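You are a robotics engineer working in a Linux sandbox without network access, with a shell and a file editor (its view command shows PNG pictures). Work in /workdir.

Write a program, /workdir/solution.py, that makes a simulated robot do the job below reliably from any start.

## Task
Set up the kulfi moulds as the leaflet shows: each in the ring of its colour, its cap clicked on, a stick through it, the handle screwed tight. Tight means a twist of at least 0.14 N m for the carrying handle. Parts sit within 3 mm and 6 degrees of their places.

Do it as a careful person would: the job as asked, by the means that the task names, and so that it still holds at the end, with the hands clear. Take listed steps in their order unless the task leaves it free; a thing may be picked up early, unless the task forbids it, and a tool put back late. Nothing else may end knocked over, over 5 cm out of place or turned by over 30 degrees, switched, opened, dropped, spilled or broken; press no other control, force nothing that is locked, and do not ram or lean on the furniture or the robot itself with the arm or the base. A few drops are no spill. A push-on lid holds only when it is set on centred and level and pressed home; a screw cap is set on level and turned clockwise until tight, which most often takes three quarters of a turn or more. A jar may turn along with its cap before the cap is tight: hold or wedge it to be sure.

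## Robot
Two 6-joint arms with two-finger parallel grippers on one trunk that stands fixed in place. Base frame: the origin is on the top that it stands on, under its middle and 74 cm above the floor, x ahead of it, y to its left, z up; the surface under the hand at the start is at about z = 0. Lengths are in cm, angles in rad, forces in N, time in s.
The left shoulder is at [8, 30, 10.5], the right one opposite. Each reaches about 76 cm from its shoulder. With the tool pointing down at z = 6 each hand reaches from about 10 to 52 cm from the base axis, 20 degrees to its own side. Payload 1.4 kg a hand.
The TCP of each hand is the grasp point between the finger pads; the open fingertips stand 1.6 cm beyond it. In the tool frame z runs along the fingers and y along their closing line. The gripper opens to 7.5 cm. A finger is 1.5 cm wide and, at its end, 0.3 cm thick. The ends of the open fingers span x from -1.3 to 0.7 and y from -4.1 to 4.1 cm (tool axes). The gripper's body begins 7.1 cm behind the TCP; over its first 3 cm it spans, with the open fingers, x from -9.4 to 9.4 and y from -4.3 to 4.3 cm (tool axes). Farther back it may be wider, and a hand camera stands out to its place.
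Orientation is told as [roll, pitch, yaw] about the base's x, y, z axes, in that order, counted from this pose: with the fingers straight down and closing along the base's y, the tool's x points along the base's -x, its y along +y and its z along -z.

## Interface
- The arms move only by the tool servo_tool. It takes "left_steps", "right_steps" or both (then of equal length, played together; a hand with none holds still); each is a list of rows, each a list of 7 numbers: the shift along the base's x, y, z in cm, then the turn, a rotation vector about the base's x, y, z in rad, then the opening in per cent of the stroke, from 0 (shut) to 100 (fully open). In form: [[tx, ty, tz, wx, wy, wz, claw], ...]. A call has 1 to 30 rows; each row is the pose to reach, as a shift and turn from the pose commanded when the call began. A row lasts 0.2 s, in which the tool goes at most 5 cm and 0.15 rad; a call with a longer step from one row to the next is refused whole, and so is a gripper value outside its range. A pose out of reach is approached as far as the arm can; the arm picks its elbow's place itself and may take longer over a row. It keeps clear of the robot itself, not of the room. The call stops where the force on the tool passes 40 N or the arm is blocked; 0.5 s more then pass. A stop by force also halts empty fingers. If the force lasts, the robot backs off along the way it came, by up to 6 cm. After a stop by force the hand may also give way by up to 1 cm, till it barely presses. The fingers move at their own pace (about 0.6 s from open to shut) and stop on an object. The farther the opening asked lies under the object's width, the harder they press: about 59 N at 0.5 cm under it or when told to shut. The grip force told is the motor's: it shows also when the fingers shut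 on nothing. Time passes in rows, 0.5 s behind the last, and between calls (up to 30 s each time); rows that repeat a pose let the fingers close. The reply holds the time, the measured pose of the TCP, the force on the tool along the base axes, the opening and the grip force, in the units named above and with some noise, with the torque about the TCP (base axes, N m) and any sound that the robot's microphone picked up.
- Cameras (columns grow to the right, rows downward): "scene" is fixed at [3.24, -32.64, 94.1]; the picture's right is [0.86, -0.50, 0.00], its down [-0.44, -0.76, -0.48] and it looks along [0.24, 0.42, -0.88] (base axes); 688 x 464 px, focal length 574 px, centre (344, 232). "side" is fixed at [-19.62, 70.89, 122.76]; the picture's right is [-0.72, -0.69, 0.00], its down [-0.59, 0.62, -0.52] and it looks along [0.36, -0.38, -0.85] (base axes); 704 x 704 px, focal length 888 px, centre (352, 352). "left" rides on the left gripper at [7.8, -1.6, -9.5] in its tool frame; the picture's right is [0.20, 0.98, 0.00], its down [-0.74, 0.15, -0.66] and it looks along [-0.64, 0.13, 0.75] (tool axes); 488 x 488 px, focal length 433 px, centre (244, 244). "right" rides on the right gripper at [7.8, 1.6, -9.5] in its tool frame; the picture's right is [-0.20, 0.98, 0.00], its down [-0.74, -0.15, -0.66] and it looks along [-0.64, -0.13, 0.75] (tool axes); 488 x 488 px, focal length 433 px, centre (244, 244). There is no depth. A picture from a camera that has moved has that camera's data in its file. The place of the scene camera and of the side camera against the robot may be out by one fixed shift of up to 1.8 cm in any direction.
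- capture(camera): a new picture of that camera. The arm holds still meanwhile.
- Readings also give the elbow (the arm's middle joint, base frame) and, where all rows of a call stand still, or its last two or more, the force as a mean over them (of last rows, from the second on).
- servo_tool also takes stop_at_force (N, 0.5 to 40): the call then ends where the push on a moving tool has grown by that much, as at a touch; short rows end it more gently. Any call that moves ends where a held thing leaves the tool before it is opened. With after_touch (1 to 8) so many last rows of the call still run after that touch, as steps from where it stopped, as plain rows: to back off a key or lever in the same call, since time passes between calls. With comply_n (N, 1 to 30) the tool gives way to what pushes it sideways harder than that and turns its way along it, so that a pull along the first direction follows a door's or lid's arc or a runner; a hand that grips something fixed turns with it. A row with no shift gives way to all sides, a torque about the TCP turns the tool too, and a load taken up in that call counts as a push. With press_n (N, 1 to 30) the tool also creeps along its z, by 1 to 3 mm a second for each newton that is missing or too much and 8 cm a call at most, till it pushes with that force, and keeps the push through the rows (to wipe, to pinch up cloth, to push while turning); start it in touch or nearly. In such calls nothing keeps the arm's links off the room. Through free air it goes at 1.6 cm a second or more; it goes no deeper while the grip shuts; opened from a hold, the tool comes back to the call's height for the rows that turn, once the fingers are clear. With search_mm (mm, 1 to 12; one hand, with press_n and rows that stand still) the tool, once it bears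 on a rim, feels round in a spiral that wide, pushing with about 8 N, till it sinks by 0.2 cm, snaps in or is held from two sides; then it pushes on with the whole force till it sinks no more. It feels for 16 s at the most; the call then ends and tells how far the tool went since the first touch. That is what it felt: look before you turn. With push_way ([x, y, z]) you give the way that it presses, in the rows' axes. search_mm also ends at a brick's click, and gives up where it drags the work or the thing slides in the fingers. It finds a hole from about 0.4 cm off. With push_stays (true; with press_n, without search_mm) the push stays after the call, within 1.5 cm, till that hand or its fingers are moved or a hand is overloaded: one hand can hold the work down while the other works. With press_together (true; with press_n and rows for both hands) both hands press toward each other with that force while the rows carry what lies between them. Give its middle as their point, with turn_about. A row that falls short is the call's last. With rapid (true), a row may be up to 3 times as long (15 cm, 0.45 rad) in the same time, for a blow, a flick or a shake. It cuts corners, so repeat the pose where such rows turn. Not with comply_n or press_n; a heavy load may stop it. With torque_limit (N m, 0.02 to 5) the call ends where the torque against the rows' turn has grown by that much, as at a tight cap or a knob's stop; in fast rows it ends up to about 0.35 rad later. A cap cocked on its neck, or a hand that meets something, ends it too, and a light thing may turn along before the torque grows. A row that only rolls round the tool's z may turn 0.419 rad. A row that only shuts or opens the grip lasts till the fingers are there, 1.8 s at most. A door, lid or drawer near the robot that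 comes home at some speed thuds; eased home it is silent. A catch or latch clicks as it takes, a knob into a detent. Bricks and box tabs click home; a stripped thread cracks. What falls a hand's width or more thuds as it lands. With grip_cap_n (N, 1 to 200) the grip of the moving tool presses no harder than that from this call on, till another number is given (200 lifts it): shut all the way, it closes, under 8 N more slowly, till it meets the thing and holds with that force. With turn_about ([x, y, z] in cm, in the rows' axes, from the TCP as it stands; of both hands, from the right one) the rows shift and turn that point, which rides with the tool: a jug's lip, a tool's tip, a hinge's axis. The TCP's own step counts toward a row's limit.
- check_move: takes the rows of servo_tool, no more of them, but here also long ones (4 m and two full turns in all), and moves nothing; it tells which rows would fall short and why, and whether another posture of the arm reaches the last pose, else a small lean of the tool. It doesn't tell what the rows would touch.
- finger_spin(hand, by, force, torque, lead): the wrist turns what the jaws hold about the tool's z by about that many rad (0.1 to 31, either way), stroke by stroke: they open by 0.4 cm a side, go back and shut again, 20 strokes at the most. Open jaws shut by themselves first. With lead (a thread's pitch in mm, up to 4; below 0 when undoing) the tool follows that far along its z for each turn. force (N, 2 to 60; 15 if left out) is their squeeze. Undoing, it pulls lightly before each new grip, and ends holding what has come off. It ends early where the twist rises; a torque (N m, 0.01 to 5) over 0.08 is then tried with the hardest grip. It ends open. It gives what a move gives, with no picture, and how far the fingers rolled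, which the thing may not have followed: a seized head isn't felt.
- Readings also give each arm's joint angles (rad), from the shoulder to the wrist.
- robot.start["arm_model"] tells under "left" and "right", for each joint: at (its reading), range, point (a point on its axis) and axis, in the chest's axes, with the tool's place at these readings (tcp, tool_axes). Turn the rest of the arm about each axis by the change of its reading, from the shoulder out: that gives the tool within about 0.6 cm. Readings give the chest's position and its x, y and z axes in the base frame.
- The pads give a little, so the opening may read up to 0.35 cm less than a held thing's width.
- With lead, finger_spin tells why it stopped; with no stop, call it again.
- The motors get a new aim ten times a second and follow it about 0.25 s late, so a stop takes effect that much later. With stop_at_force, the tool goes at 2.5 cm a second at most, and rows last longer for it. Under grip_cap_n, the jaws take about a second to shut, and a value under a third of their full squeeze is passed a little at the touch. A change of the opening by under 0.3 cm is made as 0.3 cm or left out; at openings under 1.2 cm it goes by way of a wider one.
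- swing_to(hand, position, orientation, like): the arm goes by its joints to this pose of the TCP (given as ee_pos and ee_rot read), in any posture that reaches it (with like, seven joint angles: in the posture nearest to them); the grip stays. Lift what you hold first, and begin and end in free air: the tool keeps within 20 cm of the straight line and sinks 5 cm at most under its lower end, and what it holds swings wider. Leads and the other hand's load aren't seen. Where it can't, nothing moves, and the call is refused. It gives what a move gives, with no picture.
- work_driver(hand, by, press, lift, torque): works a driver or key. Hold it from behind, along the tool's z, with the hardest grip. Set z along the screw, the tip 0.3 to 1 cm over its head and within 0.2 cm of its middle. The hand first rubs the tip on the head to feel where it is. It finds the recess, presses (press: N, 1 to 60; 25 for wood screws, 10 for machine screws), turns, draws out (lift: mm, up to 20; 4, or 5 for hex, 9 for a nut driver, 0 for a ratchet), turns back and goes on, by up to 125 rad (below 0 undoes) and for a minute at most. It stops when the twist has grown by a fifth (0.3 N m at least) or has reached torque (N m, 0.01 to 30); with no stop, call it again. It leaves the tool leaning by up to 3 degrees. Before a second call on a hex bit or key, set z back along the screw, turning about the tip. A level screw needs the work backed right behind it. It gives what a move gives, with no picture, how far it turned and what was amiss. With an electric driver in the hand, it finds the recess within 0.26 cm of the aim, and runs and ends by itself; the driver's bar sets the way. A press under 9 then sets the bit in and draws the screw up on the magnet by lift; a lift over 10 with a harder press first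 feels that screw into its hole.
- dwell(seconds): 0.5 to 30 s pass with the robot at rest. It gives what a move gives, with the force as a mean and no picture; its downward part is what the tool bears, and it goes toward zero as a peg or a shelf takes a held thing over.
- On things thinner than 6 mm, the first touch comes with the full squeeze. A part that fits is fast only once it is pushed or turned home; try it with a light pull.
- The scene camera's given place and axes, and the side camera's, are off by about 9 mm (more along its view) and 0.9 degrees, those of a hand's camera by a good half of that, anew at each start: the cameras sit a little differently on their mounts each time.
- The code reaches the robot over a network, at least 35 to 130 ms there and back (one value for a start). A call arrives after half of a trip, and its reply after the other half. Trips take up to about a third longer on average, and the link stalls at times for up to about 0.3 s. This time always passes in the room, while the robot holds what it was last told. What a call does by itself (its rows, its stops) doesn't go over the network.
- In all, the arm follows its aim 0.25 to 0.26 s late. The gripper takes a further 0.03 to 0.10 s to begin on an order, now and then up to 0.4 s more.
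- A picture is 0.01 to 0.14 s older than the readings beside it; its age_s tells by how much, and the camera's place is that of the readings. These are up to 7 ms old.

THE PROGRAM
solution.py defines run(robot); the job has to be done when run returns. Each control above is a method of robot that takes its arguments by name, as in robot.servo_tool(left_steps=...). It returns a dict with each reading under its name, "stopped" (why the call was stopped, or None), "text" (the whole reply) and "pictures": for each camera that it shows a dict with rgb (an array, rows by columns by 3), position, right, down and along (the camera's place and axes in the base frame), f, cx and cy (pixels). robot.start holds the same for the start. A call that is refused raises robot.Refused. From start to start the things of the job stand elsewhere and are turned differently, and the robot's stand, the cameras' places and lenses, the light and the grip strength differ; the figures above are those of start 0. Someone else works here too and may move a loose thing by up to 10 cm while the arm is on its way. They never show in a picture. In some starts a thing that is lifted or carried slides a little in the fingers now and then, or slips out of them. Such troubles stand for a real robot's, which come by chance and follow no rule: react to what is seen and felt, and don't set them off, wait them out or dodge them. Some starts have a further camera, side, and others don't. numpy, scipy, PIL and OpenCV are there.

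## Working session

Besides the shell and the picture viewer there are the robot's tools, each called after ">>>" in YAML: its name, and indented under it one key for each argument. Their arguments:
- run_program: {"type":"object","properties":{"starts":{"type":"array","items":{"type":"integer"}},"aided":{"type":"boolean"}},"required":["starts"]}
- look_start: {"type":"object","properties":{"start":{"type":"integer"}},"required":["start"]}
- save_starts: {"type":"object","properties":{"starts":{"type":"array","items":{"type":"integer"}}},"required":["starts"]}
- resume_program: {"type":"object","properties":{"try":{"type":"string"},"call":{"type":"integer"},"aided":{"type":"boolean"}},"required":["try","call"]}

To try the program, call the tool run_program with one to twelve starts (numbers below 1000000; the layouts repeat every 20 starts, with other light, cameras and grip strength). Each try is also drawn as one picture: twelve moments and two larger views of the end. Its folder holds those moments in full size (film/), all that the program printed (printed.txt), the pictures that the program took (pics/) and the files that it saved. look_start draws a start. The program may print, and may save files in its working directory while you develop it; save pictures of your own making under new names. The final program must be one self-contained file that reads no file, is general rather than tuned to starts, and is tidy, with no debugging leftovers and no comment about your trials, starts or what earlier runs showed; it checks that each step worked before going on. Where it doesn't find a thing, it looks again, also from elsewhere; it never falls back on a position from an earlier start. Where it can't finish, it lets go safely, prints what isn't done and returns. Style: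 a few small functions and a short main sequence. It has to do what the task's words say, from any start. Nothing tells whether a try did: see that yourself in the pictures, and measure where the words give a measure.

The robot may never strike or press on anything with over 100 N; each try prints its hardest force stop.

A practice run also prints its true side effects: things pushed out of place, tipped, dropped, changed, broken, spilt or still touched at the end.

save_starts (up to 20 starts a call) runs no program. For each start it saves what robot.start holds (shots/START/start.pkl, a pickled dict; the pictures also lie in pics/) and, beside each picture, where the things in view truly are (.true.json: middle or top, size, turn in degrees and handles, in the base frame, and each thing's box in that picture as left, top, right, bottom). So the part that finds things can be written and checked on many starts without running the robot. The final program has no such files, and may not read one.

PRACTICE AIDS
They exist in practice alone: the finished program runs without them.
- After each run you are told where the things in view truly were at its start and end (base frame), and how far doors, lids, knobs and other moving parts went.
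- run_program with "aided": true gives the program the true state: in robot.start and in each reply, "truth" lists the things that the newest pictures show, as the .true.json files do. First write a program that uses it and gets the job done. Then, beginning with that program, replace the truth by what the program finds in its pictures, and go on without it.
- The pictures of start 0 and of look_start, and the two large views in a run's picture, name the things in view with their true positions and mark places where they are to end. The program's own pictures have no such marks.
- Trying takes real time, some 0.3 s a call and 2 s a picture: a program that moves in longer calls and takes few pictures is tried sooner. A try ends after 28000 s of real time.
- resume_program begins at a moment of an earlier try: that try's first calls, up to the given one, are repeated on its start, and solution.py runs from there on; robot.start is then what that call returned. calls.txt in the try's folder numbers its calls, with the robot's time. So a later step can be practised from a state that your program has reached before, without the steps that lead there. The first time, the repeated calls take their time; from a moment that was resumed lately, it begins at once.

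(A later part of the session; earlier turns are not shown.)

```bash
cd /workdir && ls && wc -l src/*.py dev/*.py && cat mk.sh
```

```text
dev
mk.sh
pics
runs
shots
solution.py
src
start0
v
   152 src/10_geometry.py
   130 src/20_arm.py
   113 src/30_room.py
   242 src/40_vision.py
    79 src/45_eyes.py
   117 src/50_things.py
   233 src/60_scene.py
   111 src/70_plan.py
   219 src/80_look.py
   257 src/85_job.py
    80 dev/base0.py
    41 dev/base1.py
     4 dev/c10.py
    41 dev/c2.py
    34 dev/c3.py
    30 dev/c4.py
     8 dev/c5.py
    10 dev/c6.py
     8 dev/c7.py
    29 dev/c8.py
    31 dev/c9.py
    31 dev/c9b.py
    51 dev/cal1.py
    34 dev/col1.py
     7 dev/col2.py
     9 dev/col3.py
    24 dev/cover.py
    19 dev/d1.py
    26 dev/d2.py
    36 dev/dyn.py
    32 dev/e1.py
    27 dev/e2.py
    21 dev/e3.py
    29 dev/e4.py
    19 dev/e5.py
    14 dev/e6.py
    11 dev/e7.py
    39 dev/e8.py
     8 dev/ed.py
    14 dev/f3.py
    17 dev/f4.py
     8 dev/f5.py
    31 dev/f6.py
    21 dev/fake.py
    20 dev/fing.py
    58 dev/fing2.py
     8 dev/g1.py
     8 dev/g2.py
    15 dev/g3.py
    21 dev/g4.py
    12 dev/h1.py
    13 dev/h2.py
    24 dev/h3.py
    33 dev/k1.py
    26 dev/kin0.py
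    11 dev/l2.py
    11 dev/lag.py
    74 dev/lib.py
     7 dev/lm.py
    14 dev/mont.py
    16 dev/off.py
    30 dev/p1.py
    14 dev/r1.py
    16 dev/s1.py
    14 dev/stiff.py
    24 dev/t1.py
    19 dev/t2.py
    20 dev/t3.py
    36 dev/vis0.py
    63 dev/vis1.py
    21 dev/vm.py
    15 dev/w1.py
    71 dev/w2.py
     6 dev/w3.py
    35 dev/xp.py
    55 dev/xq.py
  3307 total
#!/bin/bash
cd /workdir; cat src/[1-8]*.py dev/xq.py "$@" > solution.py
```

```bash
cd /workdir && cat src/85_job.py
```

```text
# ---------------------------------------------------------------- handling parts

class Job(Watcher):
    def spot(self, hand, part, slack):
        """Notes exactly where a part is, looking round it if it has been moved."""
        view = self.look(hand)
        for _ in range(2):
            clear = next(self.scene.unhidden([view], apply(part.pose, part.shown.core)[1], *self.scene.stack(part)))
            loose = 0.015 if part.pose[2, 2] > 0.999 else 0.06
            fit = look_closely(part.shown, part.shade, part.pose, [clear], np.array([slack, slack, 0.6 * slack, loose, loose, 0.1]))
            if fit.support > 0.55 and fit.filled > 0.3 and fit.seen > 20:
                part.pose = fit.pose
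                return
            fit = self.scene.search(part, Overhead([view], part.middle - 16, part.middle + 16))
            if fit is None or fit.merit < 0.35:
                break
            part.pose = fit.pose
        part.pose = None
        raise Failed(f"the {part} isn't where it was")

    def take(self, move, lift):
        hand, part = move.hand, move.part
        hand.opening = part.opening
        for _ in range(4):
            self.travel(hand, hand.inverse(shift(part.approach(move.tool)) @ move.tool))
            self.spot(hand, part, 0.7)
            move = Move(self, [hand], part, move.goal)
            if move.cost == np.inf:
                raise Failed(f"the {part} can't be taken as planned")
            if np.linalg.norm(difference(shift(part.approach(move.tool)) @ move.tool, hand.pose) * [1, 1, 1, 6, 6, 6]) < 2:
                break
        grip = inv(part.pose) @ move.tool
        hand.line(shift(0.55 * part.approach(move.tool)) @ move.tool, 1.0)
        self.spot(hand, part, 0.3)
        tool = part.pose @ grip
        if np.linalg.norm(pos(tool) - pos(move.tool)) > 1.5:
            raise Failed(f"the {part} has moved")
        hand.line(tool, 0.6)
        hand.settle(tool, within=0.15, height=0.2)
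        hand.grip(0, part.force)
        hand.part, hand.held = part, clamped(inv(hand.pose) @ part.pose)
        hand.check_grip()
        hand.line(shift(lift * UP) @ hand.pose, 1.0)

    def hover(self, hand, goal, depth):
        """The tool pose at which the held part best waits over its goal."""
        tools, costs = rate_puts(self.room(hand, hand.part), hand.part, inv(hand.held)[None], goal, depth)
        if costs.min() == np.inf:
            raise Failed(f"the {hand.part} can't be put there as it is held")
        costs += np.tanh(4 * np.linalg.norm(tools[..., :3, 1] - hand.pose[:3, 1], axis=-1))
        return shift((depth + HOVER) * UP) @ tools[0, costs.argmin()]

    def sight_load(self, hand, *views):
        """Notes how the part sits in the hand, by some views of it."""
        part, views = hand.part, [copy.copy(view) for view in views]
        for view in views:
            view.pose = inv(hand.pose) @ view.pose
        loose = 0.3 if part.thin and len(views) == 1 else 1
        fit = look_closely(part.shape, part.shade, hand.held, views, np.array([0.8 * loose, 0.12, 0.5 * loose, 0.012, 0.12 * loose, 0.012]))
        if fit.support > 0.45:
            hand.held = fit.pose

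    def sight_seat(self, view, part, slack):
        """The frame, at table height, on whose axis a part belongs; None if the view doesn't show it."""
        scene, slack = self.scene, np.array([slack, slack, 0.6 * slack, 0.015, 0.015, slack / 12])
        for hand in self.hands:
            view = view.without([solid.corners for solid in hand.part.shape.solids(hand.pose @ hand.held)] if hand.part else [])
        under = {Cap: scene.moulds, Stick: scene.caps}.get(type(part))
        if under is None:
            fit = scene.fit_stand(view, scene.stand, slack)
            if fit.support > 0.5 and fit.seen > 40:
                scene.move_stand(fit.pose)
                return fit.pose @ inv(scene.stand) @ scene.home(part.ring, 0)
        else:
            under = under[part.ring]
            clear = next(scene.unhidden([view], apply(under.pose, under.top.core)[1], part, *scene.stack(under)))
            fit = look_closely(under.top, under.shade, under.pose, [clear], slack)
            if fit.support > 0.55 and fit.seen > 30:
                under.pose = fit.pose
                return fit.pose @ shift(-under.rest * UP)
        return None

    def find_seat(self, hand):
        """Carries the held part to where its seat is in sight, and finds the stand anew if it has been moved."""
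        part, scene = hand.part, self.scene
        for _ in range(3):
            hover = self.hover(hand, scene.home(part.ring, part.seat), part.entry - part.seat)
            self.travel(hand, self.vantage(hand, hover, pos(scene.home(part.ring, part.entry))))
            hand.check_grip()
            view = self.look(hand)
            self.sight_load(hand, view)
            seat = self.sight_seat(view, part, 0.7)
            if seat is not None:
                return seat
            self.locate_stand()
        raise Failed(f"the place for the {part} can't be made out")

    def measure(self, hand, seat, slack):
        """Looks at the held part and its seat together. Returns the seat's frame."""
        hand.check_grip()
        part, view = hand.part, self.look(hand)
        side = self.look(self.other(hand)) if part.thin else None
        if part.thin:
            there = self.sight_seat(side, part, 0.7)
        else:
            self.sight_load(hand, view)
        here = self.sight_seat(view, part, slack)
        seat = seat if here is None else here
        if part.thin and there is not None:
            side.pose = shift(pos((seat - there) @ shift(part.entry * UP))) @ side.pose
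            self.sight_load(hand, view, next(self.scene.unhidden([side], pos(hand.pose @ hand.held) + UP, *self.scene.stack(part))))
        return seat

    def line_up(self, hand, seat):
        """Holds the part just over its seat. Returns the seat's frame as seen from there."""
        part = hand.part
        for n in range(5):
            hand.settle(hand.holding(seat, part.entry + part.gap + 0.4 * part.thin * (n == 0)), pos(hand.held), within=0.05)
            seat = self.measure(hand, seat, 0.25 if n else 0.45)
            miss = inv(seat) @ hand.pose @ hand.held
            ev("miss", pos(miss), miss[:2, 2] / DEG)
            if np.hypot(*miss[:2, 3]) < part.play and miss[2, 2] > np.cos(2.5 * DEG):
                break
        return seat

    def enter(self, hand, seat, depth):
        """Lines the held part up and lowers it by depth into its seat, anew if it meets the rim. Returns the seat's frame."""
        part = hand.part
        for _ in range(4):
            seat = self.line_up(hand, seat)
            hand.settle(hand.holding(seat, part.entry + 0.3), pos(hand.held), within=0.05)
            hand.line(hand.holding(seat, part.entry - depth), 0.25)
            ev("enter", pos(inv(seat) @ hand.pose @ hand.held), hand.force)
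            if pos(inv(seat) @ hand.pose @ hand.held)[2] < part.entry - depth / 2:
                return seat
        raise Failed(f"the {part} doesn't go in")

    def let_go(self, hand):
        part = hand.part
        part.pose = hand.pose @ hand.held
        hand.relax()
        hand.grip(min(hand.width + 1.4, FULL_OPENING))
        hand.part = None
        hand.line(shift(part.approach(hand.pose)) @ hand.pose, 1.0)

    def set_down(self, hand, goal, depth=1.0):
        """Puts the held part on the table."""
        part = hand.part
        self.travel(hand, hand.inverse(self.hover(hand, goal, depth)))
        hand.check_grip()
        self.sight_load(hand, self.look(hand))
        hand.settle(shift(depth * UP) @ hand.holding(goal, 0), pos(hand.held), within=0.15)
        hand.line(shift(-0.15 * UP) @ hand.holding(goal, 0), 0.25)
        self.let_go(hand)
        part.pose = goal

    def seat_mould(self, hand, seat):
        seat = self.enter(hand, seat, 1.2)
        hand.line(hand.holding(seat, 2.0), 0.6)
        hand.settle(hand.holding(seat, 1.6), pos(hand.held))
        hand.line(hand.holding(seat, Mould.seat), 0.25)

    def seat_cap(self, hand, seat):
        hand.snapped = False
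        for _ in range(3):
            seat = self.enter(hand, seat, 0.6)
            for _ in range(8):
                hand.press(5, pos(hand.held))
                ev("press", pos(inv(seat) @ hand.pose @ hand.held), hand.force)
                if hand.snapped:
                    return
            hand.relax()
        raise Failed(f"the {hand.part} doesn't click")

    def seat_stick(self, hand, seat):
        seat = self.enter(hand, seat, 0.8)
        hand.line(hand.holding(seat, Stick.seat), 0.5)
        ev("stick", pos(inv(seat) @ hand.pose @ hand.held), hand.force)
        if pos(inv(seat) @ hand.pose @ hand.held)[2] > Stick.seat + 1:
            raise Failed("the stick is stuck")

    def stroke(self, hand, axis):
        """The widest turn, in steps of SPINS, that the hand can make about an upright axis as it stands; clockwise."""
        tools = shift(axis) @ headings(5, 90)[::-1] @ shift(-axis) @ hand.pose
        q, here = hand.inverse(tools), len(tools) // 2
        able = (joint_room(q) > 0.06) & (self.room(hand, self.scene.handle).gaps(q, 4.5).min(-1) > 0.3)
        first, last = here - np.cumprod(able[here - 1::-1]).sum(), here + np.cumprod(able[here + 1:]).sum()
        return q[first:here + 1][::-1], q[here:last + 1]

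    def seat_handle(self, hand, seat):
        handle, seat = hand.part, self.line_up(hand, seat)
        hand.settle(hand.holding(seat, handle.entry + 0.25), pos(hand.held), within=0.05)
        hand.line(hand.holding(seat, handle.entry - 0.5), 0.2)
        checkpoint(self)
        for _ in range(2):
            ev("handle", pos(inv(seat) @ hand.pose @ hand.held), hand.force)
            hand.press(3, pos(hand.held))
        ev("handle", pos(inv(seat) @ hand.pose @ hand.held), hand.force)
        self.measure(hand, seat, 0.3)
        checkpoint(self)
        raise SystemError

    def carry_out(self, move):
        hand, part = move.hand, move.part
        self.take(move, part.lift)
        if move.goal is not None:
            return self.set_down(hand, move.goal)
        seat = self.find_seat(hand)
        self.travel(hand, hand.inverse(self.hover(hand, shift(pos(seat) + part.seat * UP), part.entry - part.seat)))
        if part.thin:
            self.watch(hand, pos(seat) + (part.entry + 1) * UP)
        {Mould: self.seat_mould, Cap: self.seat_cap, Stick: self.seat_stick, Handle: self.seat_handle}[type(part)](hand, seat)
        self.let_go(hand)
        part.done, part.pose = True, seat @ shift(part.rest * UP)

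    def recover(self):
        """Puts back what a hand still holds, and gets the hands clear."""
        for hand in self.hands:
            part = hand.part
            try:
                if part is not None:
                    hand.check_grip()
                    hand.line(shift(max(part.entry + HOVER - pos(hand.pose @ hand.held)[2], 0) * UP) @ hand.pose, 0.6)
                    self.set_down(hand, part.pose, part.lift - HOVER)
            except Failed:
                if hand.part is not None:
                    self.let_go(hand)
                part.pose = None

    def install(self, parts):
        """Takes parts home one by one, going on after a mishap."""
        for _ in range(3 * len(parts) + 5):
            left = [part for part in parts if not part.done]
            if not left:
                return
            try:
                checkpoint(self)
                self.find([part for part in left if part.pose is None], [])
                left = [part for part in left if part.pose is not None]
                if isinstance(parts[0], Stick):
                    self.share_rings(left)
                if not left:
                    break
                self.carry_out(next_move(self, left))
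            except Failed as mishap:
                print("Trying again:", mishap)
                self.recover()
        raise Failed(f"not every {type(parts[0]).__name__.lower()} could be put in its place")

    def share_rings(self, sticks):
        """Gives the sticks the free ring that lies farthest from the arm beside them."""
        free = set(range(len(COLOURS))) - {stick.ring for stick in self.scene.sticks if stick.done}
        for stick in sticks:
            base = min((pos(hand.base) for hand in self.hands), key=lambda base: np.linalg.norm(base - stick.middle))
            stick.ring = max(free, key=lambda ring: np.linalg.norm(pos(self.scene.home(ring, 0)) - base))
```

```bash
cd /workdir && cat src/10_geometry.py src/20_arm.py src/30_room.py
```

```text
"""Sets up the kulfi moulds: moulds into their rings, caps on, sticks in, handle screwed tight.

Lengths are in cm and angles in rad. A pose is a 4 x 4 matrix in the base frame.
"""
import copy

import cv2
import numpy as np
from scipy.optimize import linear_sum_assignment
from scipy.spatial.transform import Rotation

UP = np.array([0.0, 0.0, 1.0])
DEG = np.pi / 180


# ---------------------------------------------------------------- geometry

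def unit(v):
    return v / np.maximum(np.linalg.norm(v, axis=-1, keepdims=True), 1e-12)


def grid(*axes):
    return np.stack(np.meshgrid(*axes, indexing="ij"), -1).reshape(-1, len(axes))


def shift(p):
    p = np.asarray(p, float)
    pose = np.tile(np.eye(4), p.shape[:-1] + (1, 1))
    pose[..., :3, 3] = p
    return pose


def turn(axis, angle):
    """Rotation about the x (0), y (1) or z (2) axis."""
    angle = np.asarray(angle, float)
    i, j = (axis + 1) % 3, (axis + 2) % 3
    pose = np.tile(np.eye(4), angle.shape + (1, 1))
    pose[..., i, i] = pose[..., j, j] = np.cos(angle)
    pose[..., j, i], pose[..., i, j] = np.sin(angle), -np.sin(angle)
    return pose


def twist(x):
    """The pose that a shift and a rotation vector make."""
    pose = np.eye(4)
    pose[:3, :3], pose[:3, 3] = cv2.Rodrigues(np.array(x[3:6], float))[0], x[:3]
    return pose


def rotvec(pose):
    return Rotation.from_matrix(pose[..., :3, :3].reshape(-1, 3, 3)).as_rotvec().reshape(pose.shape[:-2] + (3,))


def pos(pose):
    return pose[..., :3, 3]


def apply(pose, points):
    return points @ np.swapaxes(pose[..., :3, :3], -1, -2) + pos(pose)[..., None, :]


def inv(pose):
    return np.linalg.inv(pose)


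def nudged(pose, x):
    """The pose, shifted along and turned about the base's axes at its own origin."""
    return shift(pos(pose)) @ twist(x) @ shift(-pos(pose)) @ pose


def difference(a, b):
    """The shift and turn from pose b to pose a."""
    return np.concatenate([pos(a) - pos(b), rotvec(a @ inv(b))], -1)


def standing(p, axis=UP):
    """The pose at p whose z points along axis."""
    normal = np.cross(UP, axis)
    return twist([*p, *(unit(normal + [1e-9, 0, 0]) * np.arctan2(np.linalg.norm(normal), axis[2]))])


def level(pose):
    """The pose on the table top that has the same place and heading."""
    return shift(pos(pose) * [1, 1, 0]) @ turn(2, np.arctan2(pose[1, 0], pose[0, 0]))


def hand_pose(heading, tilt):
    """Tool axes with the camera behind the fingers, which point down and by tilt along the heading."""
    return turn(2, heading) @ turn(1, np.pi - np.asarray(tilt))


def between(a, b, shares):
    """Poses on the straight line from a to b."""
    w = rotvec(b @ inv(a))
    poses = np.array([twist([0, 0, 0, *(w * s)]) @ a for s in shares])
    poses[:, :3, 3] = pos(a) + np.outer(shares, pos(b) - pos(a))
    return poses


# ---------------------------------------------------------------- kinematics

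BASES = {"left": shift([6, 30, 10.5]), "right": shift([6, -30, 10.5])}
LOWER = np.array([-2.58, -1.53, 0.035, -1.535, -1.535, -2.059])
UPPER = np.array([2.58, 2.059, 3.054, 1.535, 1.535, 2.059])
UPPER_ARM, FOREARM, WRIST, HAND = 26.4, np.array([24.5, 0, 6.0]), 7.4, np.array([4.4, 0, 16.63])


def links(base, q):
    """Frames of the shoulder, elbow, wrist pitch joint, wrist centre and tool."""
    shoulder = base @ turn(2, q[..., 0]) @ shift([2, 0, 0]) @ turn(1, q[..., 1])
    elbow = shoulder @ shift(UPPER_ARM * UP) @ turn(1, q[..., 2] - np.pi / 2)
    pitch = elbow @ shift(FOREARM) @ turn(1, q[..., 3])
    wrist = pitch @ shift([WRIST, 0, 0])
    tool = wrist @ turn(2, q[..., 4]) @ turn(1, np.pi / 2) @ turn(2, q[..., 5]) @ shift(HAND)
    return shoulder, elbow, pitch, wrist, tool


def forward(base, q):
    return links(base, q)[-1]


def inverse(base, pose):
    """Joint angles for tool poses; they lie outside the limits where a pose is out of reach."""
    pose = inv(base) @ pose
    x, z, w = pose[..., :3, 0], pose[..., :3, 2], pos(pose @ shift(-HAND))
    azimuth = np.arctan2(w[..., 1], w[..., 0])
    out = turn(2, azimuth)[..., :3, 0]
    pitch = np.arctan2(-z[..., 2], (z * out).sum(-1))
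    yaw = np.arcsin(np.clip((z * np.cross(UP, out)).sum(-1), -1, 1))
    r = np.hypot(w[..., 0], w[..., 1]) - 2 - WRIST * np.cos(pitch)
    h = w[..., 2] + WRIST * np.sin(pitch)
    d = np.hypot(r, h)
    lean = np.arctan2(r, h) - np.arccos(np.clip((UPPER_ARM**2 + d**2 - FOREARM @ FOREARM) / (2 * UPPER_ARM * d), -1, 1))
    fore = np.arctan2(UPPER_ARM * np.cos(lean) - h, r - UPPER_ARM * np.sin(lean)) + np.arctan2(FOREARM[2], FOREARM[0])
    elbow = np.where(d < UPPER_ARM + np.linalg.norm(FOREARM) - 0.5, fore - lean + np.pi / 2, -1.0)
    back = -np.sin(pitch)[..., None] * out - np.cos(pitch)[..., None] * UP
    roll = np.arctan2((np.cross(back, x) * z).sum(-1), (back * x).sum(-1))
    return np.stack([azimuth, lean, elbow, pitch - fore, yaw, roll], -1)


def droop(q):
    """How far gravity takes the joints beyond their readings, through the play of their gears."""
    fore = q[..., 1] + q[..., 2] - np.pi / 2
    pitch = fore + q[..., 3]
    wrist = np.cos(pitch) * (1.02 + 0.67 * np.cos(q[..., 4]))
    shoulder = 7.36 * np.sin(q[..., 1]) + 4.73 * np.cos(fore - 0.28) + wrist
    side = -0.67 * np.sin(pitch) * np.sin(q[..., 4])
    return np.stack([0 * side, 0.4 * np.tanh(shoulder / 0.4), 0 * side, 0.25 * np.tanh(wrist / 0.15), 0.27 * np.tanh(side / 0.06), 0 * side], -1) * DEG


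def joint_room(q):
    return np.minimum(q - LOWER, UPPER - q).min(-1)


# ---------------------------------------------------------------- arms

FRICTION = np.array([3, 10, 12, 12, 9, 8]) * 1e-3      # how far each joint stops short of its command
STIFFNESS = np.array([80, 80, 80, 10, 10, 10]) * 100   # N cm / rad
WRIST_LEAD = np.array([0, 0, 0, 0.55, 0.55, 0.55])     # rows by which the slower joints are led
FULL_OPENING = 7.5


def eased(n):
    shares = np.arange(1, n + 1) / n
    return shares - np.sin(2 * np.pi * shares) / 9


class Failed(Exception):
    """A step did not work."""


class Arm:
    """One arm. Joint angles are as the motors read them; poses are true ones, by the calibrated base and joint offsets."""

    def __init__(self, robot, side):
        self.robot, self.side = robot, side
        self.nominal = self.base = BASES[side]
        self.offset = np.zeros(6)
        self.opening, self.snapped = FULL_OPENING, False
        self.note(robot.start)
        self.aim = self.q

    def note(self, reply):
        side = self.side
        pose = shift(reply[side + "_ee_pos"])
        pose[:3, :3] = Rotation.from_euler("xyz", reply[side + "_ee_rot"]).as_matrix()
        self.q = inverse(self.nominal, pose @ turn(1, np.pi))
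        self.width = reply[side + "_grip_width"]
        self.force = np.array(reply[side + "_force"])
        self.snapped |= "snap" in reply.get("text", "")
        self.reply = reply

    def links(self, q):
        return links(self.base, q + self.offset + droop(q))

    def forward(self, q):
        return self.links(q)[-1]

    def inverse(self, pose):
        q = inverse(self.base, pose) - self.offset
        return q - droop(q - droop(q))

    @property
    def pose(self):
        return self.forward(self.q)

    def jacobian(self, point):
        """Shift of a point that rides with the tool, and turn of the tool, for each joint."""
        return difference(self.forward(self.q + 1e-5 * np.eye(6)) @ shift(point), self.pose @ shift(point)).T / 1e-5

    def send(self, commands, **options):
        """Plays commanded joint angles as rows, in as many calls as it takes."""
        poses = [forward(self.nominal, self.aim)]
        for pose in forward(self.nominal, np.array(commands)):
            n = int(max(np.linalg.norm(pos(pose) - pos(poses[-1])) / 4.9, np.linalg.norm(rotvec(pose @ inv(poses[-1]))) / 0.147)) + 1
            poses.extend(between(poses[-1], pose, np.arange(1, n + 1) / n))
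        for first in range(0, len(poses) - 1, 30):
            part = np.array(poses[first + 1:first + 31])
            rows = np.c_[difference(part, poses[first]), np.full(len(part), 100 * self.opening / FULL_OPENING)].tolist()
            self.note(self.robot.servo_tool(**{self.side + "_steps": rows}, **options))
            if self.reply["stopped"] or "reach" in self.reply["text"]:
                self.aim = self.q
                raise Failed(f"the {self.side} arm was stopped: {self.reply['stopped'] or 'out of reach'}")
        self.aim = commands[-1]

    def follow(self, path, rest=1, **options):
        """Moves through joint angles, one set a row, making up for friction and for the slow wrist."""
        path = np.vstack([self.q, np.clip(path, LOWER, UPPER), np.clip(path[-1], LOWER, UPPER)])
        held, slack, commands = self.q, np.clip(self.aim - self.q, -2.5 * FRICTION, 2.5 * FRICTION), []
        for before, now, after in zip(path, path[1:], path[2:]):
            way, moves = np.sign(now - held), abs(now - held) > 1e-3
            slack = np.where(moves, way * np.maximum(way * slack, FRICTION), slack)
            held = np.where(moves, now, held)
            commands.append(held + slack + WRIST_LEAD * (after - before) / 2 * (len(path) > 3))
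        commands += [held + slack] * rest
        self.send(np.clip(commands, LOWER - 0.02, UPPER + 0.02), **options)

    def swing(self, stops):
        """Moves through free air from one set of joint angles to the next."""
        path = []
        for a, b in zip([self.q] + stops, stops):
            poses = self.forward(a + np.outer(np.linspace(0, 1, 9), b - a))
            steps = difference(poses[1:], poses[:-1])
            rows = np.maximum(np.linalg.norm(steps[:, :3], axis=1) / 2.9, np.linalg.norm(steps[:, 3:], axis=1) / 0.085).sum()
            path.extend(a + np.outer(eased(int(max(rows, abs(b - a).max() / 0.12)) + 1), b - a))
        self.follow(np.array(path))
        self.aim = self.q + np.clip(self.aim - self.q, -2.5 * FRICTION, 2.5 * FRICTION)

    def line(self, goal, step=3.0, rest=1):
        """Moves the tool straight to goal, easing in and out; a joint at its limit stays there."""
        way = difference(goal, self.pose)
        n = int(max(np.linalg.norm(way[:3]) / step, np.linalg.norm(way[3:]) / 0.09)) + 1
        path = self.inverse(between(self.pose, goal, eased(n)))
        if joint_room(path).min() < -0.25:
            raise Failed("a straight move leaves the arm's reach")
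        self.follow(path, rest)

    def settle(self, goal, point=(0, 0, 0), within=0.08, height=0.25):
        """Brings a point that rides with the tool to where goal has it; the wrist makes the last millimetres."""
        for _ in range(5):
            miss = difference(goal @ shift(point), self.pose @ shift(point))
            if np.hypot(*miss[:2]) > 0.6 or abs(miss[2]) > height or np.linalg.norm(miss[3:]) > 2.5 * DEG:
                self.line(goal, 0.6, rest=0)
            elif np.hypot(*miss[:2]) > within:
                weights = np.array([1, 1, 0.1, 2, 2, 2])
                change = np.linalg.lstsq(weights[:, None] * self.jacobian(point)[:, 3:], weights * miss, rcond=None)[0]
                self.follow(np.array([self.q + np.r_[0, 0, 0, change]]))
            else:
                return

    def press(self, force, point=(0, 0, 0), rows=4):
        """Bears down through a point that rides with the tool, by leading the soft joints."""
        bend = self.jacobian(point)[2] * -force / STIFFNESS
        self.send(self.aim + np.outer(np.arange(1, rows + 1) / rows, bend))

    def relax(self):
        """Stops pressing on whatever the tool bears on."""
        self.send([self.q + np.clip(self.aim - self.q, -FRICTION, FRICTION) / 2])

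    def grip(self, opening, force=None):
        self.opening = opening
        self.send([self.aim], **({"grip_cap_n": force} if force else {}))


# ---------------------------------------------------------------- keeping clear

# Balls (x, y, z, radius) that cover the robot. A finger's y counts outward from its pad.
FINGER_BALLS = np.array([
    [0.35, 0.15, 1.3, 0.35], [-0.45, 0.15, 1.2, 0.4], [0.2, 0.3, 0.1, 0.45], [-1.2, 0.3, 0.1, 0.5],
    [0.1, 0.45, -1.4, 0.6], [-2.4, 0.45, -1.3, 0.6], [-0.2, 1.0, -3.1, 1.0], [-1.9, 1.0, -3.1, 1.0], [-3.7, 1.0, -3.3, 1.0],
    [-0.8, 2.0, -5.7, 1.8], [-3.3, 2.0, -5.7, 1.8], [-5.8, 2.0, -6.2, 1.7], [-8.2, 2.0, -6.4, 1.6]])
BODY_BALLS = np.array([
    [-1.3, 2.3, -8.6, 2.2], [-1.3, -2.3, -8.6, 2.2], [-7.5, 2.3, -8.6, 2.2], [-7.5, -2.3, -8.6, 2.2], [-1, 0, -9, 1.9], [-4.4, 0, -9.3, 2.2],
    [-4.4, 0, -11.5, 3.3], [-4.4, 0, -15.5, 3.3], [1.5, 0.8, -12, 1.3], [5, 1.3, -11.3, 1.3], [8.4, 1.7, -10.3, 2.1]])
LINK_BALLS = [np.array([[0, 0, 0, 4.2], [0, 0, 5, 4.0], [0, 0, 10, 3.5], [0, 0, 15, 3.5], [0, 0, 20.5, 4.2]]),
              np.array([[0, 0, 0, 5.5], [6, 0, 5, 4.5], [12, 0, 6, 3.5], [18, 0, 6, 3.5]]),
              np.array([[0, 0, 0, 4.5]]), np.array([[0, 0, 3, 3.5], [0, 0, 6.5, 3.3]])]
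NO_BALLS = np.zeros((0, 4))


def carried(pose, balls):
    points = apply(pose, balls[:, :3])
    return np.concatenate([points, np.broadcast_to(balls[:, 3:], points.shape[:-1] + (1,))], -1).astype(np.float32)


def hand_balls(side, opening):
    finger = FINGER_BALLS + [0, opening / 2, 0, 0]
    return np.vstack([finger, finger * [1, -1, 1, 1], BODY_BALLS * [1, -1 if side == "left" else 1, 1, 1]])


def corner_gap(a, b):
    return np.where((a > 0) & (b > 0), np.sqrt(a * a + b * b), np.maximum(a, b))


class Solid:
    """A box about its pose, grown sideways by a radius: a cylinder if it has no width. It never counts as nearer than least."""

    def __init__(self, pose, half, radius=0.0, least=-99.0):
        self.pose, self.half, self.radius, self.least = pose, np.float32(half), radius, least
        self.back = inv(pose).astype(np.float32)

    def gap(self, points):
        x, y, z = abs(self.back[:3, :3] @ points.reshape(-1, 3).T + self.back[:3, 3:]) - self.half[:, None]
        return corner_gap(corner_gap(x, y) - self.radius, z).reshape(points.shape[:-1])

    @property
    def corners(self):
        box = np.unique(grid(*np.outer(self.half, [-1, 1])), axis=0)
        return apply(self.pose, (box[:, None] + pos(turn(2, np.arange(12) * 30 * DEG) @ shift([self.radius, 0, 0]))).reshape(-1, 3))


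def rod(a, b, radius):
    a, b = np.asarray(a, float), np.asarray(b, float)
    return Solid(standing((a + b) / 2, unit(b - a)), (0, 0, np.linalg.norm(b - a) / 2), radius)


POLE = [rod((0, 0, 0), (0, 0, 5), 6), rod((0, 0, 5), (0, 0, 12), 4.5), rod((0, 0, 8), (-12, 0, 45), 4.5)]


def arm_solids(arm, q):
    """An arm at joint angles q, from its base plate out to its fingers."""
    shoulder, elbow, _, wrist, tool = arm.links(q)
    return [Solid(arm.base @ shift([0, 0, -10.5]), (3.6, 10.3, 0.3)), rod(pos(arm.base) - 10.5 * UP, pos(arm.base) - UP, 4),
            rod(pos(shoulder @ shift(-4 * UP)), pos(elbow), 4.5), Solid(elbow @ shift([0, 0, 2]), (5.5, 5, 7.5)), Solid(elbow @ shift([15, 0, 6]), (14, 4, 4.5)),
            Solid(wrist @ shift([-2, 0, 3]), (7, 4, 7)), Solid(tool @ shift([-4.3, 0, -12]), (5.5, 5, 5.5)),
            rod(*apply(tool, np.array([[0, 0, -11.5], [10, 0, -10]])), 3.5), Solid(tool @ shift([-4.3, 0, -2.5]), (5.5, 6.5, 4.2))]


class Room:
    """Solids that one arm has to keep clear of."""

    def __init__(self, arm, solids):
        self.arm, self.solids, self.foot = arm, solids, arm_solids(arm, arm.q)[1]

    def gaps(self, q, opening, load=NO_BALLS):
        """At joint angles q, how far the arm with its load (balls in the tool frame) is from itself and from each solid."""
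        frames = self.arm.links(q)
        hand = carried(frames[-1], np.vstack([hand_balls(self.arm.side, opening), load]))
        arm = np.concatenate([carried(frame, balls) for frame, balls in zip(frames, LINK_BALLS)], -2)
        apart = np.linalg.norm(hand[..., None, :3] - arm[..., None, :8, :3], axis=-1) - hand[..., None, 3] - arm[..., None, :8, 3]
        own = np.minimum(apart.min(-1) - 0.5, self.foot.gap(hand[..., :3]) - hand[..., 3]).min(-1)
        balls = np.concatenate([hand, arm[..., 3:, :]], -2)
        points, radii = np.ascontiguousarray(balls[..., :3]), balls[..., 3]
        gaps = [np.maximum((solid.gap(points) - radii).min(-1), solid.least) for solid in self.solids]
        return np.stack([own] + gaps, -1)

    def route(self, goal, load, stops, margin=2.5):
        """The shortest clear way through joint space: straight, or by one or two of the stops."""
        def length(a, b):
            return np.linalg.norm((a - b) * [1.6, 1.2, 1.2, 1, 0.8, 0.7], axis=-1)

        def clear(a, b):
            q = a[..., None, :] + np.linspace(0, 1, 24)[1:-1, None] * (b - a)[..., None, :]
            away = np.linalg.norm(pos(arm.forward(q))[..., None, :] - pos(ends), axis=-1)
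            needed = np.minimum(margin, (end_gaps + 0.2 * away[..., None]).min(-2))
            return (self.gaps(q, opening, load) > needed).all((-1, -2))

        arm, start, opening = self.arm, self.arm.q, max(self.arm.width, self.arm.opening)
        ends, end_gaps = arm.forward(np.array([start, goal])), self.gaps(np.array([start, goal]), opening, load)
        end_gaps = np.minimum(0.75 * end_gaps, end_gaps) - 0.15
        if clear(start, goal):
            return [goal]
        raised = [shift([*(back * unit(pos(arm.base) - pos(end))[:2]), up]) @ end @ turn(1, -tilt * DEG)
                  for end in ends for up in (3, 7, 12, 17) for tilt in (-20, 0, 15, 30) for back in (0, 7)]
        stops = np.vstack([arm.inverse(np.array(raised)), stops[np.argsort(length(stops, start) + length(stops, goal))[:60]]])
        stops = stops[joint_room(stops) > 0.04]
        stops = stops[self.gaps(stops, opening, load).min(-1) > margin * 0.6]
        first, last = stops[clear(start, stops)], stops[clear(stops, goal)]
        total = length(start, first)[:, None] + length(first[:, None], last) + length(last, goal) + 0.3 * (first[:, None] != last).any(-1)
        i, j = np.unravel_index(np.argsort(total, axis=None)[:400], total.shape)
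        for n in range(0, len(i), 20):
            a, b = first[i[n:n + 20]], last[j[n:n + 20]]
            for k in np.flatnonzero(clear(a, b)):
                return [a[k], goal] if (a[k] == b[k]).all() else [a[k], b[k], goal]
        raise Failed("no clear way for the arm")
```

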